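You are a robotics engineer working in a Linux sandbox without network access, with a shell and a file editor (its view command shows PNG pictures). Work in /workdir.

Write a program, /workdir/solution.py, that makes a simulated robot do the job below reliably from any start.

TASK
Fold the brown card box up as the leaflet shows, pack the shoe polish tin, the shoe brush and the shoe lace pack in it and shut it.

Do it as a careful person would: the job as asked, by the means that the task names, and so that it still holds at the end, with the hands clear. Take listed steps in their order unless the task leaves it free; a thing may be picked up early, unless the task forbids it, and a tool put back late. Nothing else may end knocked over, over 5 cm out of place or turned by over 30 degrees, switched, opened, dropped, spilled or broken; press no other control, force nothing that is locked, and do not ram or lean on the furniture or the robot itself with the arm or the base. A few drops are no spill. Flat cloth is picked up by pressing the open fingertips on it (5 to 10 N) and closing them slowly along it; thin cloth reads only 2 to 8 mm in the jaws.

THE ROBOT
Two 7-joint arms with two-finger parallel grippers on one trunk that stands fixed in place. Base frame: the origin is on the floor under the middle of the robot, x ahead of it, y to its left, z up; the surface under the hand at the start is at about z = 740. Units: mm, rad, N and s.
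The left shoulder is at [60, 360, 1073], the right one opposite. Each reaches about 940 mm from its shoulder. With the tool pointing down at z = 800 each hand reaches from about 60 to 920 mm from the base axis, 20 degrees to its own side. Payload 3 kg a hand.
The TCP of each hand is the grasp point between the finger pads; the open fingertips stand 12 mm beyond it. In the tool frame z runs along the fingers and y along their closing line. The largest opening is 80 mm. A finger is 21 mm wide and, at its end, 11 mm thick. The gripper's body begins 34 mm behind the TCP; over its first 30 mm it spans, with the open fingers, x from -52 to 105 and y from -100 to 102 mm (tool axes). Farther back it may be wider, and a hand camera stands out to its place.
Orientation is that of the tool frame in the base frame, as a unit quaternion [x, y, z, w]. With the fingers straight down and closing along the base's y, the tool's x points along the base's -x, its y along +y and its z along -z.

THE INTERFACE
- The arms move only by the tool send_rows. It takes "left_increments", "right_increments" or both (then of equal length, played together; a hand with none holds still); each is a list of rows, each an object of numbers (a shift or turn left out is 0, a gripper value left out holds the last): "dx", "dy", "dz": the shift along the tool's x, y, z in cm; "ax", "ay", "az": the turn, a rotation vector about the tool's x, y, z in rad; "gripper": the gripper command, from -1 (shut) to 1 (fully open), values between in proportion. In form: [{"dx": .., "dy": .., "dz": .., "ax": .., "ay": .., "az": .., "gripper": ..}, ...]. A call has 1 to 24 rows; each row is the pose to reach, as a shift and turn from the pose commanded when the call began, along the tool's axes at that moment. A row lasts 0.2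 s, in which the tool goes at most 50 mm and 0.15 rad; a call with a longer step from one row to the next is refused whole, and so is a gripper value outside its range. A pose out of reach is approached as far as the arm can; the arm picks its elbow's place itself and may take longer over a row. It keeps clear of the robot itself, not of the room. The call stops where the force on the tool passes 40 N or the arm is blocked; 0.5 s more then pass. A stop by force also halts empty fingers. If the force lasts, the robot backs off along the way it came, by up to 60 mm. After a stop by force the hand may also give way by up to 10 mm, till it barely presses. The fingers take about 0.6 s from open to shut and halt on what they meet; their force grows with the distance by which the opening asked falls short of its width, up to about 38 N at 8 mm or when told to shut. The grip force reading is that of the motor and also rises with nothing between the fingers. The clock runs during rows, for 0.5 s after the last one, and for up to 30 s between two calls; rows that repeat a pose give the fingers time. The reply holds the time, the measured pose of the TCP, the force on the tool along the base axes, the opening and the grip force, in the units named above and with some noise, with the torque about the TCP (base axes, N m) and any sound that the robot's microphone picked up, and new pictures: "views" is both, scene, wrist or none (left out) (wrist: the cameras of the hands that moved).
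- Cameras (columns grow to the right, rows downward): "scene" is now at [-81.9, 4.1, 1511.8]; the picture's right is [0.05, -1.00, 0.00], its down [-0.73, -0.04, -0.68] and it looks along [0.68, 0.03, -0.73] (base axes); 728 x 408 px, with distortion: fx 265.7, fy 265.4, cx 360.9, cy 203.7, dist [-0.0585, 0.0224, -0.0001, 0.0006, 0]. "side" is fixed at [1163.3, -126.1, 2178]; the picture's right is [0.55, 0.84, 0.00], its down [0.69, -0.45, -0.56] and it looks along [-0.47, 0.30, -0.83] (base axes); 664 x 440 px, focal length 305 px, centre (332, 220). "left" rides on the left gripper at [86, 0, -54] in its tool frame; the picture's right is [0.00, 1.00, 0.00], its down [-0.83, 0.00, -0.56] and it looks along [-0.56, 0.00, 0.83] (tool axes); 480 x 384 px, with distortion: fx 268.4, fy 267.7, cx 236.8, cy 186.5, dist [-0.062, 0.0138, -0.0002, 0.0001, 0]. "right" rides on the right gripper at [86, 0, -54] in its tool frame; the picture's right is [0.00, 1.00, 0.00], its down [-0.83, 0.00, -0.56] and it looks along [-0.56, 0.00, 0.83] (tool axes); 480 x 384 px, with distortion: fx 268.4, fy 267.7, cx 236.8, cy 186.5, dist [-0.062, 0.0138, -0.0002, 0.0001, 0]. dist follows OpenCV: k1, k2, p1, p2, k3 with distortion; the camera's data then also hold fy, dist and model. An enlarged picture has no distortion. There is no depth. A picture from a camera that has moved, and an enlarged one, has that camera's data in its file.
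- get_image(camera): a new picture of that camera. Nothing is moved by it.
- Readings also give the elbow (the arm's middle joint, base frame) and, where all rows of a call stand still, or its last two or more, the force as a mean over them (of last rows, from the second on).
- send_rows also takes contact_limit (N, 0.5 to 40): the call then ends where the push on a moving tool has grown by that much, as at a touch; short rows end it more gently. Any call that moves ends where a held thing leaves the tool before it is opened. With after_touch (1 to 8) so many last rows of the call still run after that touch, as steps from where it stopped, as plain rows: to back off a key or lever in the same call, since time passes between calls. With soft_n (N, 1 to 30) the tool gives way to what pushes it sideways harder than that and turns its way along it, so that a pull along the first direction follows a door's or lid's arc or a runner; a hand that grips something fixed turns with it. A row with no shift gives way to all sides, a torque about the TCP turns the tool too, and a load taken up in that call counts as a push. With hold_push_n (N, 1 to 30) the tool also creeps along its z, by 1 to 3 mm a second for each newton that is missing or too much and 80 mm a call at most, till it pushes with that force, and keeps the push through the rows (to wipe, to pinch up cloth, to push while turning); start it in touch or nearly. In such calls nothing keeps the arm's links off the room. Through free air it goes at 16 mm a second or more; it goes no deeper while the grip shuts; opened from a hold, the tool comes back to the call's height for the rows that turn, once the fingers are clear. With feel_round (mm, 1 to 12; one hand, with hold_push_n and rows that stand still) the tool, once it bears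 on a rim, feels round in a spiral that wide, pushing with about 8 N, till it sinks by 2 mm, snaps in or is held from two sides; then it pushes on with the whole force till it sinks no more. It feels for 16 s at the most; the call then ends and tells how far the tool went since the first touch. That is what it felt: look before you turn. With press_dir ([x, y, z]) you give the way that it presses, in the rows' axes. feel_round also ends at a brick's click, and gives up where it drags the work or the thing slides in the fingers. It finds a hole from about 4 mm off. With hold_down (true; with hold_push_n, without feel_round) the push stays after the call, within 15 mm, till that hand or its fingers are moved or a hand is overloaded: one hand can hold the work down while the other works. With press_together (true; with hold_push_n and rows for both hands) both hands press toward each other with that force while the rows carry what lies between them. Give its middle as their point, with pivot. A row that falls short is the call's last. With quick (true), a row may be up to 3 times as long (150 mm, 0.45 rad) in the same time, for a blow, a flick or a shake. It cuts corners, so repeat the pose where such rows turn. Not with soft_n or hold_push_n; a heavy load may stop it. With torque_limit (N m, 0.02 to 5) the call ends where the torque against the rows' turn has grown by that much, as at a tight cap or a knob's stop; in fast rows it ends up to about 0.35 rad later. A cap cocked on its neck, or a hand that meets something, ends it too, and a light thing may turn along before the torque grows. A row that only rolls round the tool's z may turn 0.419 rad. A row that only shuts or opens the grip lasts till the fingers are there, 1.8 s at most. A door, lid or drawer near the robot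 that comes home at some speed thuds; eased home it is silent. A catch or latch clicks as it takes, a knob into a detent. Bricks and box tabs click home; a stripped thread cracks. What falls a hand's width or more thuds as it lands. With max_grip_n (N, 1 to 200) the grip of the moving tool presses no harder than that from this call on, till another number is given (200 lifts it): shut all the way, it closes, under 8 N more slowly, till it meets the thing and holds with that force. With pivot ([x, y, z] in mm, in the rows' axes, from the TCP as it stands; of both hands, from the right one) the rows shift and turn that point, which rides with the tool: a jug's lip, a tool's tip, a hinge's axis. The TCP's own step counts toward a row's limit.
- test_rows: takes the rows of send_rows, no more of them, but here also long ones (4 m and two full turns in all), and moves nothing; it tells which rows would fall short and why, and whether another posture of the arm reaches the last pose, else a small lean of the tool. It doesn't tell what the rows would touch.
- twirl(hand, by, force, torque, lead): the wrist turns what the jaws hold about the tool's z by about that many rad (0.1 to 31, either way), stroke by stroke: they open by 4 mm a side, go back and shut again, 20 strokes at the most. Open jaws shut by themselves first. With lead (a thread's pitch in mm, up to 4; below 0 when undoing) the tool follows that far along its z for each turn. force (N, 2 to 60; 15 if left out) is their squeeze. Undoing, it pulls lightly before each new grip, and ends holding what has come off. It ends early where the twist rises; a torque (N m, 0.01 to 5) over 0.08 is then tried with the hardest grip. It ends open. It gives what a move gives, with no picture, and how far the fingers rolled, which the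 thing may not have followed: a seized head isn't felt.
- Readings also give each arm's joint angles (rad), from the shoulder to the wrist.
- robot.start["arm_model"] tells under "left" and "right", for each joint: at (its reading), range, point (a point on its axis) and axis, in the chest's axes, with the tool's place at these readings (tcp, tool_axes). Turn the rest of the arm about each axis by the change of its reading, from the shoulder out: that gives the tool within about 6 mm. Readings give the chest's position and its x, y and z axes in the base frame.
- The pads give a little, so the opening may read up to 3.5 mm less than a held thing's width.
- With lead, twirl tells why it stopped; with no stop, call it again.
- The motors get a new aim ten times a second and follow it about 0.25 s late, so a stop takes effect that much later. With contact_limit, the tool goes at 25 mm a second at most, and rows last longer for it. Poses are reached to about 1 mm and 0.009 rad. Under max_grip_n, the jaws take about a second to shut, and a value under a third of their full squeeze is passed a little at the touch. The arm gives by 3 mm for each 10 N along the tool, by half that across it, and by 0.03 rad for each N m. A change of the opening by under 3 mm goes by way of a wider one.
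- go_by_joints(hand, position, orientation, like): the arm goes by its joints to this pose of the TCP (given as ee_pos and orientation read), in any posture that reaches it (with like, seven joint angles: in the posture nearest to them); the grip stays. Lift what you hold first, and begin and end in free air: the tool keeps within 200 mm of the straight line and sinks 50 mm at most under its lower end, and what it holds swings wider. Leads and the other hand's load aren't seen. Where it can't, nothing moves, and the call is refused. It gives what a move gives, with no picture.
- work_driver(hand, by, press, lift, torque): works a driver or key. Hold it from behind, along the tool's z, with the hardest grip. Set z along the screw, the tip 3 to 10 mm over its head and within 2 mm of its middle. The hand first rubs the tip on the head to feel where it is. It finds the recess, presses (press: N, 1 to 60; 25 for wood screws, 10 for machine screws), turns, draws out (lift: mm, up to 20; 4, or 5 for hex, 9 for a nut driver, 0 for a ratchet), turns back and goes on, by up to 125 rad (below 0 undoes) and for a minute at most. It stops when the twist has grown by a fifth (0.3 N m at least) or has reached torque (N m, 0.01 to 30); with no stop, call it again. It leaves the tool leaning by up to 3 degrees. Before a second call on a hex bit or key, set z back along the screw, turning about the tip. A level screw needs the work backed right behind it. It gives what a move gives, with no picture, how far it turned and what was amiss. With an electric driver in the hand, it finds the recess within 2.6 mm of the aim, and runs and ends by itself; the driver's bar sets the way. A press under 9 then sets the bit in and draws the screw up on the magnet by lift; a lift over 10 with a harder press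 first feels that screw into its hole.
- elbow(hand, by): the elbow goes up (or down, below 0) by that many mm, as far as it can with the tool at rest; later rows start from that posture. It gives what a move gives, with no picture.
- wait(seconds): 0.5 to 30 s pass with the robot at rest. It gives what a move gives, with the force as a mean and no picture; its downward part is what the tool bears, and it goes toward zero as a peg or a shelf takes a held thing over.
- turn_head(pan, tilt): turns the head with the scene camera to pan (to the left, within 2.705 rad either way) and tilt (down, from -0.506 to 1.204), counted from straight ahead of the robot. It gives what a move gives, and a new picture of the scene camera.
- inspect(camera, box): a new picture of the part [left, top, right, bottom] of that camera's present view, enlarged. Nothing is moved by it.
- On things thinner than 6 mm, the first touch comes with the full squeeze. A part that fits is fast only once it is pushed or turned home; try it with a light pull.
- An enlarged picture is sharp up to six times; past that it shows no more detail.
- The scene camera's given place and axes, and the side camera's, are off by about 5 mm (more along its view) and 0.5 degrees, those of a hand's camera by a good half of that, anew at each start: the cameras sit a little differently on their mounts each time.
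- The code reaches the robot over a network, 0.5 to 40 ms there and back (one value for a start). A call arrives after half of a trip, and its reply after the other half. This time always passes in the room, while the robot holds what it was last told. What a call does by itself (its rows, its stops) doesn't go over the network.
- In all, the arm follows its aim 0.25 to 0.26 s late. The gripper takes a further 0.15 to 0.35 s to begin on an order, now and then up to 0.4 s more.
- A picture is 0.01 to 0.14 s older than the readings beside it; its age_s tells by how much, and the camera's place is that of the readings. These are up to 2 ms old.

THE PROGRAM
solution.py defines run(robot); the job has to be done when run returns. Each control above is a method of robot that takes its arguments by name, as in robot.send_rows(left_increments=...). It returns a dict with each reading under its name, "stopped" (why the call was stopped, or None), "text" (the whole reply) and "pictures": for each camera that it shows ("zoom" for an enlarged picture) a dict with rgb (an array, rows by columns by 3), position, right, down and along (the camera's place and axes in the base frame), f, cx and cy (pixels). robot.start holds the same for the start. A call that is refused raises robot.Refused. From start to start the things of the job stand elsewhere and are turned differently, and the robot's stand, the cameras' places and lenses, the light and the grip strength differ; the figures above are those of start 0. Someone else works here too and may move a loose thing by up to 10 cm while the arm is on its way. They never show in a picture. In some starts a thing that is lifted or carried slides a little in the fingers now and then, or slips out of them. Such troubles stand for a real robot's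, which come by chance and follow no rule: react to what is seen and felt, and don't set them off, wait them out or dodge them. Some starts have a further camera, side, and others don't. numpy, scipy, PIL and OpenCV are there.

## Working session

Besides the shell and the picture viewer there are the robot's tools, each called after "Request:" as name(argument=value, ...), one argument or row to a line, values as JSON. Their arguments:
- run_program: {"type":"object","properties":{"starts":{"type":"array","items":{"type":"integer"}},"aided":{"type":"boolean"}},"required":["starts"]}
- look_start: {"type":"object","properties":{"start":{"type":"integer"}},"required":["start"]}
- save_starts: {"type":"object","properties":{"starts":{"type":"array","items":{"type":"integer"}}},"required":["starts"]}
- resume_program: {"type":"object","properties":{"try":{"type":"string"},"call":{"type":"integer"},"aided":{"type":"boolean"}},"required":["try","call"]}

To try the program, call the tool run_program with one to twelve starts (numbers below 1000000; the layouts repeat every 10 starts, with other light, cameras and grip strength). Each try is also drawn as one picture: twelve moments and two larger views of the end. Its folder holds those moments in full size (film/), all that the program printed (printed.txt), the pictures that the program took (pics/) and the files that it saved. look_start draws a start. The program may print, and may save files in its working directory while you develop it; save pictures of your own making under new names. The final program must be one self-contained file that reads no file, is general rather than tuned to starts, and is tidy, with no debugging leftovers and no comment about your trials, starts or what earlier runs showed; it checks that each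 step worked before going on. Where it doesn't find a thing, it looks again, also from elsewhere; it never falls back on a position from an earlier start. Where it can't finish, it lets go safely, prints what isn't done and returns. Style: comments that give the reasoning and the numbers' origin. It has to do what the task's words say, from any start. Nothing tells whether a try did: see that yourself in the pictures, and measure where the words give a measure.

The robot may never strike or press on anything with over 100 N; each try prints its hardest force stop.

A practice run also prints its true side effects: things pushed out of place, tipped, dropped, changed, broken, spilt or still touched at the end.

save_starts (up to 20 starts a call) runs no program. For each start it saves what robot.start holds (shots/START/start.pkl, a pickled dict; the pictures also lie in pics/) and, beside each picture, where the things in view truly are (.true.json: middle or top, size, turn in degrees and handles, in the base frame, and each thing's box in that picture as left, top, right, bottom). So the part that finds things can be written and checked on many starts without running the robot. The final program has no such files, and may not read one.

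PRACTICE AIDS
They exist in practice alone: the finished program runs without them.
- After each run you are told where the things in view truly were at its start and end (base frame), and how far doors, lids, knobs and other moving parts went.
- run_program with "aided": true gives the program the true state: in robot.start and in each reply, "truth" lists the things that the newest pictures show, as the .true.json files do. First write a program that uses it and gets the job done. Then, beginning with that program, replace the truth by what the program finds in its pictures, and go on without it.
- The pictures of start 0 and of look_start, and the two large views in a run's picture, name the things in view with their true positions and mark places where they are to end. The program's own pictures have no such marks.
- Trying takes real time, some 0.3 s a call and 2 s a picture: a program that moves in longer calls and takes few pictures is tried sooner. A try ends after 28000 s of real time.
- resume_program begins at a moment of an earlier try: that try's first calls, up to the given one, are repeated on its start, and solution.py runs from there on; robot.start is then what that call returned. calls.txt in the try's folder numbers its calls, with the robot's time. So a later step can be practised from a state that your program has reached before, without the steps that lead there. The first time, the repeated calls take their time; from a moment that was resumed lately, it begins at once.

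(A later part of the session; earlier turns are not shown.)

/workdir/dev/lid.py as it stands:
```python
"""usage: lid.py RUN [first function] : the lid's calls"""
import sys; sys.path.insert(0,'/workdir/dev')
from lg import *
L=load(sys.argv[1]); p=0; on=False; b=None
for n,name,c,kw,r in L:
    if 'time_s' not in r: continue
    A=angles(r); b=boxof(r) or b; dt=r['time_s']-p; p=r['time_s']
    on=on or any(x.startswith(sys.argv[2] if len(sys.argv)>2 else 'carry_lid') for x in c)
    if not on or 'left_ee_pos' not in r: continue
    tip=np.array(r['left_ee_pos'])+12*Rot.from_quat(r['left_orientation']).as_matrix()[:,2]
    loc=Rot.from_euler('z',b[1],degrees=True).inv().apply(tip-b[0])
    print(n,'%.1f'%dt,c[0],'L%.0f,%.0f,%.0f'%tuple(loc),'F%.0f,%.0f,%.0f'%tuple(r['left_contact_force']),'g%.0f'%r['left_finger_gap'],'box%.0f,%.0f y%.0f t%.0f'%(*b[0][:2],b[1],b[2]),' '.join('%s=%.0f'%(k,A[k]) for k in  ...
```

```bash
cd /workdir; cat dev/v2/c_vision.py
```

```text
# ---------------------------------------------------------------------------------------------------------- seeing

def hand_blocks(gap, whole):
    """Blocks (two corners, in tool axes from the fingertips) round the fingers and the gripper's body, and with
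    whole round its camera and wrist too: the robot's data with some mm to spare."""
    blocks = [((-33, -106, -42), (33, 106, -115))]
    for s in (1, -1):
        blocks += [((-13, s * (gap / 2 - 2), 2), (13, s * (gap / 2 + 14), -24)),
                   ((-13, s * (gap / 2 - 2), -20), (13, s * (gap / 2 + 28), -48))]
    return blocks + [((-55, -20, -52), (108, 20, -100)), ((-55, -70, -110), (55, 95, -330))] * whole


def ground(x0, x1, y0, y1, step, height):
    """A level grid of points at this height over the table."""
    x, y = np.meshgrid(np.arange(x0, x1, step), np.arange(y0, y1, step), indexing='ij')
    return np.stack([x, y, np.full(x.shape, TABLE + height)], -1)


class View:
    """A picture of a hand's camera. mount is the camera's shift and turn from its given place.

    Colours are logarithms of ratios, less the table's, which makes them free of the light and the colour cast:
    warmth is red to blue (card reads about 0.5, the table 0), redness red to green. free is 0 where a hand is.
    """

    def __init__(self, picture, hand, mount, poses):
        self.mount = mount
        self.given_place = np.array(picture['position'], float)
        self.given_frame = np.column_stack([picture[axis] for axis in ('right', 'down', 'along')])
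        self.focal = np.array([picture['f'], picture.get('fy', picture['f'])], float)
        self.centre = np.array([picture['cx'], picture['cy']], float)
        self.dist = np.array(picture.get('dist', np.zeros(5)), float)
        colour = np.log(cv2.GaussianBlur(np.float32(picture['rgb']), (0, 0), 0.7) + 6)
        free = np.ones(colour.shape[:2], np.uint8)
        for name, pose in poses.items():
            for corners in hand_blocks(pose.gap, name != hand):
                grid = np.stack(np.meshgrid(*np.linspace(*corners, 7).T), -1).reshape(-1, 3)
                seen = self.local(pose.tip + grid @ axes(pose).T)
                seen = seen[seen[:, 2] > 0.4 * np.linalg.norm(seen, axis=1)]
                if len(seen) > 2:
                    cv2.fillConvexPoly(free, cv2.convexHull(np.int32(self.lens(seen))), 0)
        self.free = np.float32(cv2.erode(free, np.ones((7, 7), np.uint8), borderValue=0))
        warmth = colour[..., 0] - colour[..., 2]
        self.warmth, self.redness, self.light = (image - self.of_table(image, warmth) for image in
                                                 (warmth, colour[..., 0] - colour[..., 1], colour.mean(axis=2)))

    @property
    def position(self):
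        return self.given_place + self.given_frame @ self.mount[:3]

    def local(self, points):
        return (points - self.position) @ (self.given_frame @ turn(self.mount[3:]))

    def lens(self, seen):
        """OpenCV's lens model, bounded so that points far out of view cannot fold back into the picture."""
        flat = seen[..., :2] / np.maximum(seen[..., 2:], 1e-3)
        x, y = flat[..., 0], flat[..., 1]
        r2 = np.minimum(x * x + y * y, 2.0)
        k1, k2, p1, p2, k3 = self.dist
        skew = np.stack([2 * p1 * x * y + p2 * (r2 + 2 * x * x), p1 * (r2 + 2 * y * y) + 2 * p2 * x * y], -1)
        bent = flat * (1 + r2 * (k1 + r2 * (k2 + r2 * k3)))[..., None] + np.clip(skew, -0.01, 0.01)
        return np.clip(bent * self.focal + self.centre, -5000, 5000)

    def pixels(self, points):
        return self.lens(self.local(points))

    @staticmethod
    def read(image, pixels):
        grid = np.float32(pixels).reshape(-1, pixels.shape[-2], 2)
        return cv2.remap(image, grid, None, cv2.INTER_LINEAR).reshape(pixels.shape[:-1])

    def of_table(self, image, warmth):
        """The table's value in an image: of all that lies in front of the robot, the table is the bluest."""
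        pixels = self.pixels(ground(520, 880, -450, 450, 12, 0))
        seen = self.read(self.free, pixels) > 0.9
        if seen.sum() < 30:
            return float(np.median(image))
        warmth = self.read(warmth, pixels)[seen]
        return float(np.median(self.read(image, pixels)[seen][warmth < np.percentile(warmth, 8) + 0.12]))


def blank_samples():
    """The blank as a map of panel numbers (1 mm cells round the base's middle), and points every 4 mm along each
    panel's rim with their panel's number and their outward normal."""
    cells, rim = np.full((500, 500), -1, np.int16), []
    for number, (_, _, _, outline) in enumerate(PANELS.values()):
        outline = np.array(outline, float)
        cv2.fillPoly(cells, [np.int32(np.round((outline[:, ::-1] + 250) * 16))], number, shift=4)
        sense = np.sign(cv2.contourArea(np.float32(outline), oriented=True))
        for a, b in zip(outline, np.roll(outline, -1, axis=0)):
            length = np.linalg.norm(b - a)
            normal, count = sense * np.array([b[1] - a[1], a[0] - b[0]]) / length, int(length // 4)
            if count > 1:
                rim += [(number, *(a + (b - a) * (k + 0.5) / count), 0, *normal, 0) for k in range(count)]
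    rim = np.array(rim)
    return cells, rim[:, 0].astype(int), rim[:, 1:4], rim[:, 4:]


CELLS, RIM_PANEL, RIM_POINT, RIM_NORMAL = blank_samples()

# Points of the card's rim: their panel, place on the blank and pixel, the picture's direction across the rim, and
# whether they are on the box's outline, with no card behind them.
Edges = namedtuple('Edges', 'panel point pixel across outline')


def carried(panels, numbers, points):
    """Where these points of the flat blank are, each on its panel."""
    return np.einsum('nij,nj->ni', panels[0][numbers], points) + panels[1][numbers]


def first_hit(panels, eye, points):
    """For the rays from the eye through the points: how far the nearest panel lies, and which it is."""
    rays = points - eye
    rays /= np.linalg.norm(rays, axis=1, keepdims=True)
    nearest, which = np.full(len(rays), np.inf), np.full(len(rays), -1)
    for number, (spin, shift) in enumerate(zip(*panels)):
        start, way = (eye - shift) @ spin, rays @ spin
        far = -start[2] / np.where(np.abs(way[:, 2]) < 1e-6, 1e-6, way[:, 2])
        cell = np.int32(np.clip(start[:2] + far[:, None] * way[:, :2] + 250.5, 0, 499))
        hit = (CELLS[cell[:, 0], cell[:, 1]] == number) & (far > 0) & (far < nearest)
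        nearest[hit], which[hit] = far[hit], number
    return nearest, which


def edges(view, box):
    """The edges of the card that the view should show."""
    panels, eye = box.panels(), view.position
    spin = panels[0][RIM_PANEL]
    sight = carried(panels, RIM_PANEL, RIM_POINT) - eye
    depth = np.linalg.norm(sight, axis=1)
    outward, face = np.einsum('nij,nj->ni', spin, RIM_NORMAL), spin[:, :, 2]
    along = np.cross(face, outward)
    away = np.cross(along, sight)
    away *= (np.sign(np.sum(away * outward, axis=1)) / np.maximum(np.linalg.norm(away, axis=1), 1e-6))[:, None]
    # Of the card's two faces, the one that sticks out farther in the picture makes the edge.
    point = RIM_POINT + np.outer(np.sign(np.sum(away * face, axis=1)), [0, 0, CARD / 2])
    edge = carried(panels, RIM_PANEL, point)
    pixel = view.pixels(edge)
    tangent, beyond = view.pixels(edge + along) - pixel, view.pixels(edge + away) - pixel
    size = np.linalg.norm(tangent, axis=1)
    across = tangent[:, ::-1] * [1, -1] / np.maximum(size, 1e-6)[:, None]
    across *= np.sign(np.sum(across * beyond, axis=1))[:, None]
    # An edge doesn't show if it is hidden, is seen end on, or has card that lies the same way right beside it.
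    before, _ = first_hit(panels, eye, edge)
    behind, other = first_hit(panels, eye, edge + 3.5 * away)
    parallel = np.abs(np.sum(panels[0][other][:, :, 2] * face, axis=1)) > 0.85
    flush = (other >= 0) & (np.abs(behind - depth) < 8) & parallel
    shown = (before > depth - 4) & (behind > depth - 8) & ~flush & (size * depth > 0.4 * view.focal[0])
    shown &= view.read(view.free, pixel) > 0.9
    return Edges(RIM_PANEL[shown], point[shown], pixel[shown], across[shown], other[shown] < 0)


def contrast(view, found, offsets):
    """How strong an edge the picture has at these offsets (pixels) across each expected edge; 1 is a plain one.
    The outline is a step in warmth, of a quarter of the card's within 2 pixels; card on card one in light."""
    def profile(image, shift):
        middle = found.pixel[:, None] + (offsets + shift)[None, :, None] * found.across[:, None]
        side = 1.5 * found.across[:, None, ::-1] * [1, -1]
        return sum(view.read(image, middle + k * side) for k in (-1, 0, 1)) / 3
    warm = (profile(view.warmth, -1) - profile(view.warmth, 1)) / 0.12
    shade = np.abs(profile(view.light, -1) - profile(view.light, 1)) / 0.08
    return np.where(found.outline[:, None], warm, shade) * (profile(view.free, 0) > 0.9)


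def matched(view, found, reach):
    """The offset of the best edge within reach of each expected one, and whether there is one."""
    offsets = np.arange(-reach, reach + 0.1, 0.5)
    strength = contrast(view, found, offsets)
    peak = (strength[:, 1:-1] >= strength[:, :-2]) & (strength[:, 1:-1] > strength[:, 2:])
    nearness = np.exp(-(offsets[1:-1] / reach) ** 2)
    best = 1 + np.argmax(peak * np.minimum(strength[:, 1:-1], 3) * nearness, axis=1)
    low, top, high = (strength[np.arange(len(best)), best + k] for k in (-1, 0, 1))
    offset = offsets[best] + 0.25 * np.clip((high - low) / np.maximum(2 * top - low - high, 1e-6), -1, 1)
    return offset, (top > 0.8) & (top >= low) & (top >= high)


def refine(views, box, reaches, hinges=(), mounts=()):
    """Fits the box's place, these hinges' angles and these cameras' mounts to the edges in the views, looking for
    each edge within fewer and fewer pixels. Gives the box and the share of its outline that the pictures bear out."""
    def build(values):
        for k, mount in enumerate(mounts):
            mount[:] = values[3 + len(hinges) + 6 * k:][:6]
        return Box([*values[:2], TABLE], values[2], {**box.angles, **dict(zip(hinges, values[3:]))})

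    def moved(guess):
        panels = build(guess).panels()
        return np.concatenate([np.sum((view.pixels(carried(panels, part.panel, part.point)) - part.pixel)
                                      * part.across, axis=1) for view, part in seen])

    values = np.r_[box.origin[:2], box.yaw, [box.angle(name) for name in hinges], np.ravel(mounts)]
    expected = np.r_[values[:3 + len(hinges)], np.zeros(6 * len(mounts))]
    # How far each value may be off. The cameras' 3 mm and 0.3 degrees are the robot's data.
    spread = np.r_[20, 20, 10, np.full(len(hinges), 4.0), np.tile([3, 3, 3, 0.3, 0.3, 0.3], len(mounts))]
    share = 0.0
    for reach in reaches:
        seen = [(view, part) for view in views for part in [edges(view, build(values))] if len(part.panel)]
        if not seen:
            break
        offset, good = map(np.concatenate, zip(*[matched(view, part, reach) for view, part in seen]))
        outline = np.concatenate([part.outline for _, part in seen])
        slope = np.column_stack([moved(values + 0.05 * unit) / 0.05 for unit in np.eye(len(values))])
        miss = offset
        # Least squares that trust an edge the less the more it misses; inner edges may be shadows and count less.
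        for scale in (reach / 2, reach / 3, reach / 4, reach / 5):
            weight = good * np.where(outline, 1.0, 0.25) / (1 + (miss / scale) ** 2)
            change = np.linalg.solve(slope.T @ (weight[:, None] * slope) + np.diag(spread ** -2.0),
                                     slope.T @ (weight * offset) + (expected - values) / spread ** 2)
            miss = offset - slope @ change
        values = values + change
        share = np.sum(good & outline & (np.abs(miss) < 1.5)) / max(outline.sum(), 60)
    return build(values), share


def search(views, box, shift, swing):
    """The place within shift mm and swing degrees at which the box best covers the card's colour in the views."""
    cells = np.argwhere(CELLS[::14, ::14] >= 0) * 14
    points = carried(Box(np.zeros(3), 0, box.angles).panels(), CELLS[cells[:, 0], cells[:, 1]],
                     np.c_[cells - 250, np.zeros(len(cells))])
    # Card counts for a place, table against it, and what is hidden or out of view neither way.
    votes = [cv2.GaussianBlur(view.free * np.clip((view.warmth - 0.32) / 0.1, -1.5, 1), (0, 0), 2) for view in views]
    for step, shift, swing in ((14, shift, swing), (4, 12, 6)):
        moves = np.arange(-(shift // step), shift // step + 1) * step
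        moves = np.stack(np.meshgrid(moves, moves, [0]), -1).reshape(-1, 1, 3)
        options = []
        for yaw in box.yaw + np.arange(-(2 * swing // step), 2 * swing // step + 1) * step / 2:
            cloud = box.origin + moves + points @ turn([0, 0, yaw]).T
            score = sum(view.read(vote, view.pixels(cloud)).mean(axis=1) for view, vote in zip(views, votes))
            score = score - 2e-4 * np.linalg.norm(moves[:, 0], axis=1)
            options.append((score.max(), yaw, box.origin + moves[score.argmax(), 0]))
        _, yaw, origin = max(options, key=lambda option: option[0])
        box = Box(origin, yaw, box.angles)
    return box


def swung(views, box, hinge):
    """The box with this hinge at the angle, of all that it can have, whose edges the views bear out best."""
    names = {hinge}
    for name, (parent, _, _, _) in PANELS.items():
        if parent in names:
            names.add(name)
    moving = [number for number, name in enumerate(PANELS) if name in names]

    def score(angle):
        total = -0.03 * abs(angle - box.angle(hinge))
        for view in views:
            found = edges(view, box.bent({hinge: angle}))
            found = Edges(*(part[np.isin(found.panel, moving)] for part in found))
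            if len(found.panel):
                total += np.sum(np.minimum(contrast(view, found, np.arange(-1.5, 1.6, 0.5)).max(axis=1), 2) - 1)
        return total
    # An ear that is nearly flat would take the edge of the side flap beside it for its own.
    return box.bent({hinge: max(np.arange(24 if 'ear' in hinge else 0, box.angle(hinge) + 31, 3.0), key=score)})


SURE, LIKELY = 0.8, 0.6  # shares of the outline: a right model has 0.7 to 0.95, a wrong place 0.4 or less


def locate(views, box, hinges=()):
    """The box's place and these hinges' angles, and the share of its outline that is borne out. If it is not where
    it was, it is sought within the 10 cm that someone may have moved it, and a quarter more."""
    fits = []
    for moved in (False, True):
        found, _ = refine(views, search(views, box, 126, 28) if moved else box, (12, 8, 5))
        for hinge in hinges:
            found = swung(views, found, hinge)
        fits.append(refine(views, found, (5, 3, 2.5), hinges))
        if fits[-1][1] > SURE:
            break
    return max(fits, key=lambda fit: fit[1])


def table_edge(views):
    """The table's near edge as (x at y = 0, slope), or None: the line where the warmer floor ends."""
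    grid, points = ground(380, 640, -300, 300, 2, 0), []
    for view in views:
        pixels = view.pixels(grid)
        warmth, free = cv2.blur(view.read(view.warmth, pixels), (5, 1)), view.read(view.free, pixels) > 0.9
        table, floor = free & (np.abs(warmth) < 0.09), free & (warmth > 0.12) & (warmth < 0.5)
        between = floor[:-6] & table[6:] & (warmth[:-6] - warmth[6:] > 0.1)
        steep = (warmth[2:-4] - warmth[4:-2]) * between
        points += [grid[row + 3, k, :2] for k, row in enumerate(steep.argmax(axis=0)) if steep[row, k] > 0]
    if len(points) < 40:
        return None
    x, y = np.array(points).T
    near = np.abs(x - np.median(x)) < 25
    for limit in (8, 4, 3):
        if near.sum() < 30:
            return None
        slope, offset = np.polyfit(y[near], x[near], 1)
        near = np.abs(x - offset - slope * y) < limit
    return offset, slope


# The coloured part of the red lace pack and of the wooden brush, upright and lying on its side: its plan, the
# radius of its corners, and the heights between which it lies. Like the tin's, these are measured in pictures.
Shape = namedtuple('Shape', 'length width corner low high')
SHAPES = {'lace pack': (Shape(60, 30, 1, 0, 18), Shape(60, 18, 1, 0, 30)),
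          'brush': (Shape(80, 26, 8, 13, 21), Shape(80, 11, 3, 2, 24))}
RING, TIN_TOP = 20.5, 19.0  # the radius of the gold ring on the black tin, and its height


def on_table(height):
    """The table within the hands' reach, in cells of 1 mm."""
    return ground(500, 880, -520, 520, 1, height)


def spot_tin(view, box):
    """Finds the tin by its ring: a thin warm line with none 4 mm to either side. In the box it may lie on a thing."""
    radius = np.hypot(*np.mgrid[-27:28, -27:28])
    ring, beside = np.abs(radius - RING) < 1, np.abs(np.abs(radius - RING) - 4) < 1
    best, found = 0.4, None
    for height in (TIN_TOP, TIN_TOP + 12, TIN_TOP + 24):
        grid = on_table(height)
        pixels = view.pixels(grid)
        lines = cv2.morphologyEx(view.read(view.warmth, pixels), cv2.MORPH_TOPHAT, np.ones((7, 7), np.uint8))
        lines = np.minimum(lines / 0.12, 1) * view.read(view.free, pixels)
        score = cv2.filter2D(lines, -1, ring / ring.sum() - beside / beside.sum())
        place = np.r_[grid[np.unravel_index(score.argmax(), score.shape)][:2], 0]
        if score.max() > best and (height == TIN_TOP or box.holds(place)):
            best, found = score.max(), place
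    return found


def coloured(view, box, name):
    """The pixels of the lace pack's red or the brush's wood. Before the card, which is warm too, more is asked."""
    on_card, wide = np.zeros(view.free.shape, np.uint8), np.ones((7, 7), np.uint8)
    for (_, _, _, outline), spin, shift in zip(PANELS.values(), *box.panels()):
        cv2.fillPoly(on_card, [np.int32(view.pixels(np.c_[outline, np.zeros(len(outline))] @ spin.T + shift))], 1)
    on_card = cv2.dilate(on_card, wide)
    red = np.uint8(view.redness > np.where(on_card, 0.55, 0.45))
    red = cv2.morphologyEx(red, cv2.MORPH_CLOSE, np.ones((5, 5), np.uint8))
    wood = np.uint8(np.where(on_card, view.warmth + 0.27 * view.light > 0.6, view.warmth > 0.4))
    mask = red if name == 'lace pack' else wood & ~cv2.dilate(red, wide)
    return cv2.morphologyEx(mask, cv2.MORPH_OPEN, np.ones((3, 3), np.uint8)) * view.free


def spot(view, box, name):
    """Where this thing lies, as (x, y, yaw of its length), or None: the blob that has its shape within 2.5 mm."""
    if name == 'tin':
        return spot_tin(view, box)
    mask, bearings = coloured(view, box, name), np.arange(0, 360, 5.0)
    ways, turned = ray(bearings).T, bearings - np.arange(180)[:, None]
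    best, found = 2.5, None
    for length, width, corner, low, high in SHAPES[name]:
        grid = on_table((low + high) / 2)
        plan = (length / 2 - corner) * np.abs(cosd(turned)) + (width / 2 - corner) * np.abs(sind(turned)) + corner
        from_above = np.uint8(view.read(mask, view.pixels(grid)) > 0.5)
        for blob in cv2.findContours(from_above, cv2.RETR_EXTERNAL, cv2.CHAIN_APPROX_SIMPLE)[0]:
            if cv2.contourArea(blob) < max(500, 0.7 * cv2.contourArea(cv2.convexHull(blob))):
                continue
            # How far the blob reaches each way is its place, plus its plan, plus its height as seen aslant.
            reach = (grid[blob[:, 0, 1], blob[:, 0, 0], :2] @ ways.T).max(axis=0)
            middle = 2 * reach @ ways / len(ways)
            sight = np.r_[middle, grid[0, 0, 2]] - view.position
            miss = reach - ways @ middle - plan - np.abs(ways @ sight[:2]) * (high - low) / 2 / -sight[2]
            error = np.sqrt(miss.var(axis=1) + 0.3 * miss.mean(axis=1) ** 2)
            if error.min() < best:
                best, found = error.min(), np.r_[middle, error.argmin()]
    return found
```

```bash
cd /workdir; cat dev/lg.py; for r in 072_start110 072_start111 072_start113; do echo == $r; python3 dev/lid.py $r break_tuck | head -32; done
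```

```text
"""usage: lg.py RUN FROM TO [keys,...] : one line per call"""
import pickle,sys,glob,numpy as np
from scipy.spatial.transform import Rotation as Rot
np.set_printoptions(precision=0,suppress=True,linewidth=200)
SHORT={'left':'L','right':'R','front':'f','back':'b','wall':'W','outer':'o','inner':'i','ear':'E','top':'t','lid':'Lid','wing':'w','tuck':'tuck','flap':''}
def load(run):
    f=open(glob.glob('/workdir/runs/%s*/log.pkl'%run)[0],'rb'); L=[]
    while 1:
        try: L.append(pickle.load(f))
        except EOFError: return L
def angles(r): return {''.join(SHORT[w] for w in t['name'].split()[3:]):t['now'] for t in r.get('truth',[]) if 'now' in t}
def boxof(r):
    for t in r.get('truth',[]):
        if t['name']=='brown card box': return np.array([*t['centre'][:2],740]),t['yaw']+90,t['tilt']
if __name__=='__main__':
    L=load(sys.argv[1]); lo,hi=int(sys.argv[2]),int(sys.argv[3]); keys=sys.argv[4].split(',') if len(sys.argv)>4 else []
    b=(np.array([584,0,740]),0,0)
    for n,name,c,kw,r in L:
        nb=boxof(r); b=nb or b
        if not lo<=n<=hi: continue
        R=Rot.from_euler('z',b[1],degrees=True); s='%d %s'%(n,c[0] if c else '')
        for h in('left','right'):
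            if h+'_increments' in kw or 'both' in keys:
                tip=np.array(r[h+'_ee_pos'])+12*Rot.from_quat(r[h+'_orientation']).as_matrix()[:,2]; F=np.array(r[h+'_contact_force'])
                s+=' %s%s'%(h[0].upper(),','.join('%.0f'%x for x in R.inv().apply(tip-b[0])))+(' F'+','.join('%.0f'%x for x in F) if np.abs(F).max()>1.5 else '')+' g%.0f'%r[h+'_finger_gap']
        A=angles(r); s+=' |'+(' box%.0f,%.0f y%.0f%s'%(*b[0][:2],b[1],' t%.0f'%b[2] if b[2]>1 else '') if nb else '')+''.join(' %s=%.0f'%(k,A[k]) for k in keys if k in A)
        if 'things' in keys: s+=''.join(' %s%s/%.0f'%(t['name'][5:8],R.inv().apply(np.array(t['centre'])-b[0]),t['yaw']-b[1]) for t in r.get('truth',[]) if t['name'].startswith('shoe'))
        print(s+(' STOP' if r['stopped'] else '')+(' '+str(r['heard']) if r.get('heard') else ''))
== 072_start110
268 4.1 break_tuck:7 L58,1,161 F-1,0,-0 g2 box597,19 y0 t0 bW=84 Lid=-1 tuck=40 LLidw=86 RLidw=153 
269 1.1 break_tuck:8 L58,-0,161 F0,0,0 g20 box597,20 y0 t0 bW=84 Lid=-1 tuck=30 LLidw=86 RLidw=153 
270 1.0 break_tuck:9 L39,1,195 F0,1,-0 g20 box597,20 y0 t0 bW=84 Lid=-1 tuck=30 LLidw=86 RLidw=153 
271 1.5 wedge_tuck:3 L86,-1,204 F-1,-1,-0 g60 box597,20 y0 t0 bW=84 Lid=-1 tuck=30 LLidw=86 RLidw=153 
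272 3.2 wedge_tuck:4 L67,2,141 F-0,0,3 g60 box593,24 y-5 t6 bW=84 Lid=0 tuck=104 LLidw=86 RLidw=153 
273 1.3 wedge_tuck:5 L49,-0,142 F-1,0,1 g37 box599,22 y-2 t1 bW=84 Lid=0 tuck=102 LLidw=86 RLidw=152 
274 1.1 leave_wing:2 L50,-1,142 F-1,-0,2 g37 box598,23 y-3 t0 bW=84 Lid=-1 tuck=103 LLidw=86 RLidw=91 
275 1.6 leave_wing:3 L50,-0,142 F-0,0,2 g37 box598,23 y-3 t0 bW=84 Lid=-1 tuck=103 LLidw=86 RLidw=91 
276 5.3 check_flaps:4 L49,-1,142 F-2,0,2 g37 box599,23 y-3 t0 bW=84 Lid=-0 tuck=103 LLidw=86 RLidw=91 
277 0.8 check_flaps:4 L50,-1,142 F-0,0,1 g37 box599,23 y-3 t0 bW=84 Lid=-0 tuck=103 LLidw=86 RLidw=91 
278 5.5 check_flaps:5 L48,0,142 F-1,-1,1 g37 box600,22 y-3 t0 bW=84 Lid=-0 tuck=102 LLidw=86 RLidw=91 
279 1.4 side_look:2 L49,-0,142 F-0,1,1 g37 box600,23 y-3 t0 bW=84 Lid=0 tuck=102 LLidw=86 RLidw=91 
280 6.4 carry_lid:3 L40,-2,111 F0,0,1 g28 box564,21 y1 t2 bW=92 Lid=-4 tuck=145 LLidw=86 RLidw=91 
281 1.6 carry_lid:3 L19,-2,96 F-0,0,10 g38 box572,21 y1 t0 bW=92 Lid=12 tuck=130 LLidw=86 RLidw=91 
282 1.5 lower_:8 L-5,-1,95 F0,0,4 g80 box572,20 y1 t0 bW=92 Lid=20 tuck=78 LLidw=86 RLidw=91 
283 1.2 lower_:8 L-14,-0,84 F-0,0,4 g80 box573,21 y0 t0 bW=92 Lid=34 tuck=77 LLidw=86 RLidw=91 
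284 1.1 lower_:8 L-16,-0,79 F-2,4,18 g80 box572,21 y0 t0 bW=92 Lid=40 tuck=75 LLidw=87 RLidw=91 
285 4.6 lower_:9 L-16,0,79 F-1,3,17 g80 box572,20 y1 t0 bW=92 Lid=40 tuck=75 LLidw=87 RLidw=91 
286 2.5 shut_lid:10 L-12,0,139 F-1,1,0 g80 box564,20 y0 t0 bW=92 Lid=21 tuck=74 LLidw=86 RLidw=91 
287 1.8 look_at_lid:2 L14,213,148 F-0,-1,-0 g0 box564,20 y0 t0 tuck=74 LLidw=86 RLidw=91 
288 1.5 look_at_lid:6 L14,214,148 F0,-0,-0 g0 box564,20 y0 t0 LLidw=86 RLidw=91 
289 8.9 look_at_lid:5 L131,180,108 F-1,-0,-0 g80 box564,20 y0 t0 LLidw=86 RLidw=91 
290 0.7 look_at_lid:5 L156,169,108 F-0,0,0 g80 box564,20 y0 t0 Lid=21 LLidw=86 RLidw=91 
291 1.4 look_at_lid:6 L106,166,110 F-0,-0,2 g80 box564,20 y0 t0 LLidw=86 RLidw=91 
292 5.6 let_go:6 L106,234,128 F-0,-0,-0 g80 box564,20 y0 t0 bW=92 Lid=21 LLidw=86 RLidw=91 
293 2.5 let_go:6 L106,234,128 F0,-0,-0 g80 box564,20 y0 t0 LLidw=86 RLidw=91 
== 072_start111
254 4.0 break_tuck:7 L59,-3,160 F0,-1,1 g1 box594,-16 y3 t0 bW=84 Lid=-2 tuck=40 LLidw=86 RLidw=153 
255 1.1 break_tuck:8 L58,-3,160 F-0,0,0 g20 box595,-16 y3 t0 bW=84 Lid=-2 tuck=30 LLidw=86 RLidw=152 
256 0.9 break_tuck:9 L40,-1,196 F0,-1,0 g20 box595,-16 y3 t0 bW=84 Lid=-2 tuck=30 LLidw=86 RLidw=152 
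257 1.8 wedge_tuck:3 L87,-2,204 F-1,1,-0 g60 box595,-16 y3 t0 bW=84 Lid=-1 tuck=30 LLidw=86 RLidw=152 
258 3.2 wedge_tuck:4 L67,-0,142 F-1,1,0 g60 box592,-12 y-2 t4 bW=84 Lid=-0 tuck=102 LLidw=86 RLidw=152 
259 1.3 wedge_tuck:5 L51,-2,143 F-0,-1,2 g37 box597,-13 y0 t1 bW=84 Lid=0 tuck=100 LLidw=86 RLidw=151 
260 1.2 leave_wing:2 L51,-3,143 F0,-0,2 g37 box597,-13 y1 t0 bW=84 Lid=-0 tuck=100 LLidw=86 RLidw=89 
261 1.5 leave_wing:3 L51,-3,143 F-1,0,2 g37 box597,-13 y1 t0 bW=84 Lid=-0 tuck=100 LLidw=86 RLidw=88 
262 5.4 check_flaps:4 L48,-3,143 F0,0,1 g37 box600,-13 y1 t0 bW=84 Lid=1 tuck=99 LLidw=86 RLidw=88 
263 0.7 check_flaps:4 L48,-3,143 F0,1,2 g37 box600,-13 y1 t0 bW=84 Lid=1 tuck=99 LLidw=86 RLidw=88 
264 5.0 check_flaps:5 L47,-2,143 F-1,-1,1 g37 box601,-14 y1 t0 bW=84 Lid=2 tuck=99 LLidw=86 RLidw=88 
265 1.3 side_look:2 L47,-2,143 F0,0,2 g37 box601,-13 y1 t0 bW=84 Lid=2 tuck=99 LLidw=86 RLidw=88 
266 10.5 carry_lid:3 L4,-3,111 F-0,-0,2 g37 box601,-14 y1 t0 bW=88 Lid=28 tuck=114 LLidw=86 RLidw=88 
267 1.1 side_look:2 L5,-3,111 F-0,-0,3 g37 box601,-14 y1 t0 bW=88 Lid=28 tuck=114 LLidw=86 RLidw=88 
268 2.4 carry_lid:3 L-16,-4,79 F-1,0,2 g37 box601,-13 y2 t0 bW=89 Lid=58 tuck=118 LLidw=88 RLidw=88 
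269 1.2 carry_lid:3 L-23,-5,69 F-1,-0,1 g38 box601,-12 y3 t0 bW=89 Lid=69 tuck=110 LLidw=88 RLidw=88 
270 1.8 carry_lid:3 L-31,-4,70 F-1,0,2 g55 box598,-14 y3 t0 bW=90 Lid=70 tuck=98 LLidw=88 RLidw=88 
271 1.5 lower_lid:8 L-33,-5,60 F1,-0,1 g55 box596,-14 y3 t0 bW=90 Lid=91 tuck=88 LLidw=89 RLidw=89 
272 2.0 lower_lid:10 L-34,-5,58 F0,-1,3 g54 box596,-13 y3 t0 bW=90 Lid=93 tuck=86 LLidw=89 RLidw=89 
273 1.9 lower_lid:10 L-33,-5,58 F-2,1,7 g54 box596,-13 y3 t0 bW=90 Lid=93 tuck=86 LLidw=89 RLidw=89 
274 4.6 lower_lid:13 L-33,-5,58 F-2,1,7 g54 box596,-13 y3 t0 bW=90 Lid=93 tuck=86 LLidw=89 RLidw=89 
275 2.5 lower_lid:14 L-34,-4,94 F-0,-0,1 g54 box596,-13 y3 t0 bW=90 Lid=93 tuck=86 LLidw=89 RLidw=89 
276 1.0 lower_lid:15 L-35,-5,153 F1,-1,0 g54 box596,-13 y3 t0 Lid=93 tuck=86 LLidw=89 RLidw=89 
277 1.7 look_at_lid:2 L-16,210,149 F-0,-1,-1 g0 box596,-13 y3 t0 LLidw=89 RLidw=89 
278 1.2 look_at_lid:6 L-16,210,149 F0,-0,0 g0 box596,-13 y3 t0 LLidw=89 RLidw=89 
== 072_start113
255 4.0 break_tuck:7 L70,-2,160 F0,1,1 g1 box578,-5 y-1 t6 bW=84 Lid=0 tuck=44 LLidw=91 RLidw=156 
256 1.2 break_tuck:8 L70,-3,160 F0,1,-0 g20 box579,-5 y0 t6 bW=84 Lid=-0 tuck=34 LLidw=91 RLidw=152 
257 0.9 break_tuck:9 L47,-1,196 F1,-0,-1 g20 box583,-6 y1 t3 bW=84 Lid=-1 tuck=34 LLidw=91 RLidw=152 
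258 1.5 wedge_tuck:3 L91,-6,204 F0,-0,0 g60 box587,-6 y2 t0 bW=84 Lid=-1 tuck=34 LLidw=91 RLidw=152 
259 3.1 wedge_tuck:4 L68,-3,142 F1,-1,2 g60 box586,-3 y-2 t4 bW=84 Lid=2 tuck=101 LLidw=91 RLidw=150 
260 1.4 wedge_tuck:5 L54,-3,142 F0,0,2 g38 box589,-3 y-1 t2 bW=84 Lid=0 tuck=103 LLidw=91 RLidw=148 
261 1.6 leave_wing:2 L55,-4,142 F-1,1,2 g38 box588,-1 y-3 t0 bW=84 Lid=-2 tuck=104 LLidw=91 RLidw=87 
262 1.5 leave_wing:3 L54,-3,142 F-0,0,2 g38 box589,-1 y-3 t0 bW=84 Lid=-2 tuck=104 LLidw=91 RLidw=87 
263 5.4 check_flaps:4 L54,-4,142 F-0,0,1 g38 box589,-1 y-3 t0 bW=84 Lid=-2 tuck=104 LLidw=91 RLidw=87 
264 0.7 check_flaps:4 L54,-4,142 F-0,1,1 g38 box589,-1 y-3 t0 bW=84 Lid=-2 tuck=104 LLidw=91 RLidw=87 
265 4.9 check_flaps:5 L54,-3,142 F-0,1,1 g38 box589,-2 y-3 t0 bW=84 Lid=-1 tuck=104 LLidw=91 RLidw=87 
266 1.3 side_look:2 L53,-4,142 F-1,-1,2 g38 box590,-1 y-3 t0 bW=84 Lid=-1 tuck=104 LLidw=91 RLidw=87 
267 6.3 carry_lid:3 L5,-6,111 F-0,-1,2 g36 box590,-1 y-3 t0 bW=89 Lid=28 tuck=116 LLidw=91 RLidw=87 
268 1.1 side_look:2 L4,-6,110 F-1,-1,2 g36 box590,0 y-2 t0 bW=89 Lid=28 tuck=116 LLidw=91 RLidw=87 
269 2.4 carry_lid:3 L-16,-6,78 F1,1,2 g36 box590,0 y-1 t0 bW=91 Lid=55 tuck=122 LLidw=91 RLidw=88 
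270 1.1 carry_lid:3 L-22,-6,70 F-1,1,3 g37 box590,-2 y-1 t0 bW=92 Lid=65 tuck=116 LLidw=91 RLidw=88 
271 1.7 carry_lid:3 L-31,-6,69 F0,0,1 g56 box588,-2 y-1 t0 bW=92 Lid=68 tuck=100 LLidw=91 RLidw=88 
272 1.5 lower_lid:8 L-33,-6,58 F-0,2,4 g55 box586,-1 y-1 t0 bW=92 Lid=91 tuck=88 LLidw=91 RLidw=89 
273 2.0 lower_lid:10 L-34,-6,58 F0,2,6 g55 box587,-1 y-1 t0 bW=92 Lid=91 tuck=88 LLidw=91 RLidw=89 
274 4.5 lower_lid:13 L-34,-7,58 F0,1,6 g55 box587,-1 y-1 t0 bW=92 Lid=91 tuck=88 LLidw=91 RLidw=89 
275 2.5 lower_lid:14 L-32,-7,96 F1,0,-0 g56 box586,-1 y-1 t0 bW=92 Lid=91 tuck=88 LLidw=91 RLidw=89 
276 1.0 lower_lid:15 L-33,-8,153 F2,1,-1 g56 box586,-1 y-1 t0 Lid=91 tuck=88 LLidw=91 RLidw=89 
277 1.7 look_at_lid:2 L-19,210,149 F-0,0,0 g0 box586,-1 y-1 t0 LLidw=91 RLidw=89 
278 1.1 look_at_lid:6 L-19,210,148 F-1,1,1 g0 box586,-1 y-1 t0 LLidw=91 RLidw=89 
```

```bash
cd /workdir; for r in 072_start114 072_start115 072_start116 067_start112 067_start117 067_start107; do echo == $r; python3 dev/lid.py $r wedge_tuck | head -12; done
```

```text
== 072_start114
262 1.7 wedge_tuck:3 L88,-1,205 F0,1,-0 g60 box588,6 y2 t0 bW=84 Lid=-1 tuck=30 LLidw=89 RLidw=151 
263 3.2 wedge_tuck:4 L59,-1,144 F-0,1,1 g60 box592,11 y-1 t0 bW=83 Lid=4 tuck=95 LLidw=89 RLidw=152 
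264 1.3 wedge_tuck:5 L49,-2,144 F0,-1,3 g37 box592,11 y-1 t0 bW=83 Lid=4 tuck=98 LLidw=89 RLidw=150 
265 1.1 leave_wing:2 L48,-2,143 F-0,0,2 g37 box592,11 y-1 t0 bW=83 Lid=4 tuck=98 LLidw=89 RLidw=93 
266 1.5 leave_wing:3 L49,-2,143 F-0,0,2 g37 box592,11 y-1 t0 bW=83 Lid=4 tuck=98 LLidw=89 RLidw=92 
267 5.3 check_flaps:4 L47,-2,143 F0,0,1 g37 box593,11 y-1 t0 bW=83 Lid=4 tuck=98 LLidw=89 RLidw=92 
268 0.7 check_flaps:4 L48,-2,143 F-1,0,2 g37 box593,11 y-1 t0 bW=83 Lid=4 tuck=98 LLidw=89 RLidw=92 
269 5.0 check_flaps:5 L48,-2,143 F0,-0,2 g37 box593,11 y-1 t0 bW=83 Lid=4 tuck=98 LLidw=89 RLidw=92 
270 1.3 side_look:2 L48,-2,143 F-0,0,0 g37 box593,11 y-1 t0 bW=83 Lid=4 tuck=98 LLidw=89 RLidw=92 
271 11.2 carry_lid:3 L4,-4,111 F1,1,2 g40 box592,10 y0 t0 bW=90 Lid=26 tuck=112 LLidw=89 RLidw=92 
272 7.3 shut_lid:10 L12,-4,180 F0,-0,-1 g56 box589,10 y2 t0 bW=90 Lid=11 tuck=63 LLidw=89 RLidw=92 
273 1.8 look_at_lid:2 L-17,210,150 F0,1,-0 g0 box589,10 y2 t0 tuck=63 LLidw=89 RLidw=92 
== 072_start115
246 1.6 wedge_tuck:3 L86,-2,204 F-1,0,-1 g60 box590,-6 y1 t0 bW=84 Lid=-1 tuck=30 LLidw=89 RLidw=151 
247 3.2 wedge_tuck:4 L68,-0,142 F-0,-1,2 g60 box586,-1 y-5 t6 bW=84 Lid=1 tuck=101 LLidw=89 RLidw=151 
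248 1.3 wedge_tuck:5 L52,-2,144 F-1,1,2 g37 box590,-3 y-3 t2 bW=84 Lid=1 tuck=100 LLidw=89 RLidw=151 
249 1.7 leave_wing:2 L52,-2,144 F-1,1,2 g37 box591,-2 y-4 t0 bW=84 Lid=-1 tuck=101 LLidw=89 RLidw=88 
250 1.5 leave_wing:3 L52,-2,144 F-0,0,2 g37 box591,-2 y-4 t0 bW=84 Lid=-1 tuck=101 LLidw=89 RLidw=88 
251 5.4 check_flaps:4 L51,-2,144 F-1,2,1 g37 box591,-2 y-4 t0 bW=84 Lid=-0 tuck=100 LLidw=89 RLidw=88 
252 0.7 check_flaps:4 L51,-2,144 F-1,0,1 g37 box591,-2 y-4 t0 bW=84 Lid=-0 tuck=100 LLidw=89 RLidw=88 
253 4.8 check_flaps:5 L50,-1,144 F0,-0,1 g37 box592,-2 y-4 t0 bW=84 Lid=-0 tuck=100 LLidw=89 RLidw=88 
254 1.4 side_look:2 L50,-1,144 F-0,1,1 g37 box592,-2 y-4 t0 bW=84 Lid=0 tuck=100 LLidw=89 RLidw=88 
255 6.2 carry_lid:3 L7,-5,112 F1,-1,2 g37 box589,-3 y-2 t0 bW=89 Lid=25 tuck=116 LLidw=89 RLidw=88 
256 1.6 carry_lid:3 L-8,-4,90 F0,0,1 g37 box590,-4 y-2 t0 bW=90 Lid=45 tuck=124 LLidw=89 RLidw=88 
257 1.5 lower_:8 L-12,-4,94 F0,-1,-0 g80 box570,-4 y0 t0 bW=91 Lid=26 tuck=68 LLidw=89 RLidw=88 
== 072_start116
246 1.6 wedge_tuck:3 L86,-1,204 F1,0,-0 g60 box595,0 y3 t0 bW=84 Lid=-1 tuck=30 LLidw=89 RLidw=154 
247 3.1 wedge_tuck:4 L68,1,142 F-0,1,2 g60 box590,5 y-3 t6 bW=84 Lid=0 tuck=102 LLidw=89 RLidw=155 
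248 1.4 wedge_tuck:5 L52,0,143 F-0,1,1 g37 box595,3 y-1 t1 bW=84 Lid=0 tuck=100 LLidw=89 RLidw=154 
249 1.6 leave_wing:2 L51,0,143 F-1,-1,1 g37 box596,3 y-1 t0 bW=84 Lid=-1 tuck=101 LLidw=89 RLidw=91 
250 1.5 leave_wing:3 L51,0,143 F-1,0,2 g37 box596,3 y-1 t0 bW=84 Lid=-1 tuck=101 LLidw=89 RLidw=91 
251 5.4 check_flaps:4 L49,0,143 F0,-0,1 g37 box597,3 y-1 t0 bW=84 Lid=0 tuck=100 LLidw=89 RLidw=91 
252 0.7 check_flaps:4 L50,0,143 F-1,-0,2 g37 box597,3 y-1 t0 bW=84 Lid=0 tuck=100 LLidw=89 RLidw=91 
253 5.6 check_flaps:5 L48,1,143 F-0,-1,2 g37 box598,2 y-1 t0 bW=84 Lid=0 tuck=100 LLidw=89 RLidw=91 
254 2.0 side_look:2 L48,0,143 F-0,1,1 g37 box598,3 y-1 t0 bW=84 Lid=0 tuck=100 LLidw=89 RLidw=91 
255 10.2 carry_lid:3 L3,-2,111 F-0,-0,2 g38 box598,2 y0 t0 bW=90 Lid=27 tuck=114 LLidw=89 RLidw=91 
256 1.6 carry_lid:3 L-10,-1,90 F-0,0,1 g38 box598,1 y1 t0 bW=90 Lid=44 tuck=122 LLidw=89 RLidw=91 
257 1.5 lower_:8 L-12,-1,94 F0,0,1 g80 box577,0 y3 t0 bW=92 Lid=25 tuck=68 LLidw=89 RLidw=91 
== 067_start112
== 067_start117
== 067_start107
```

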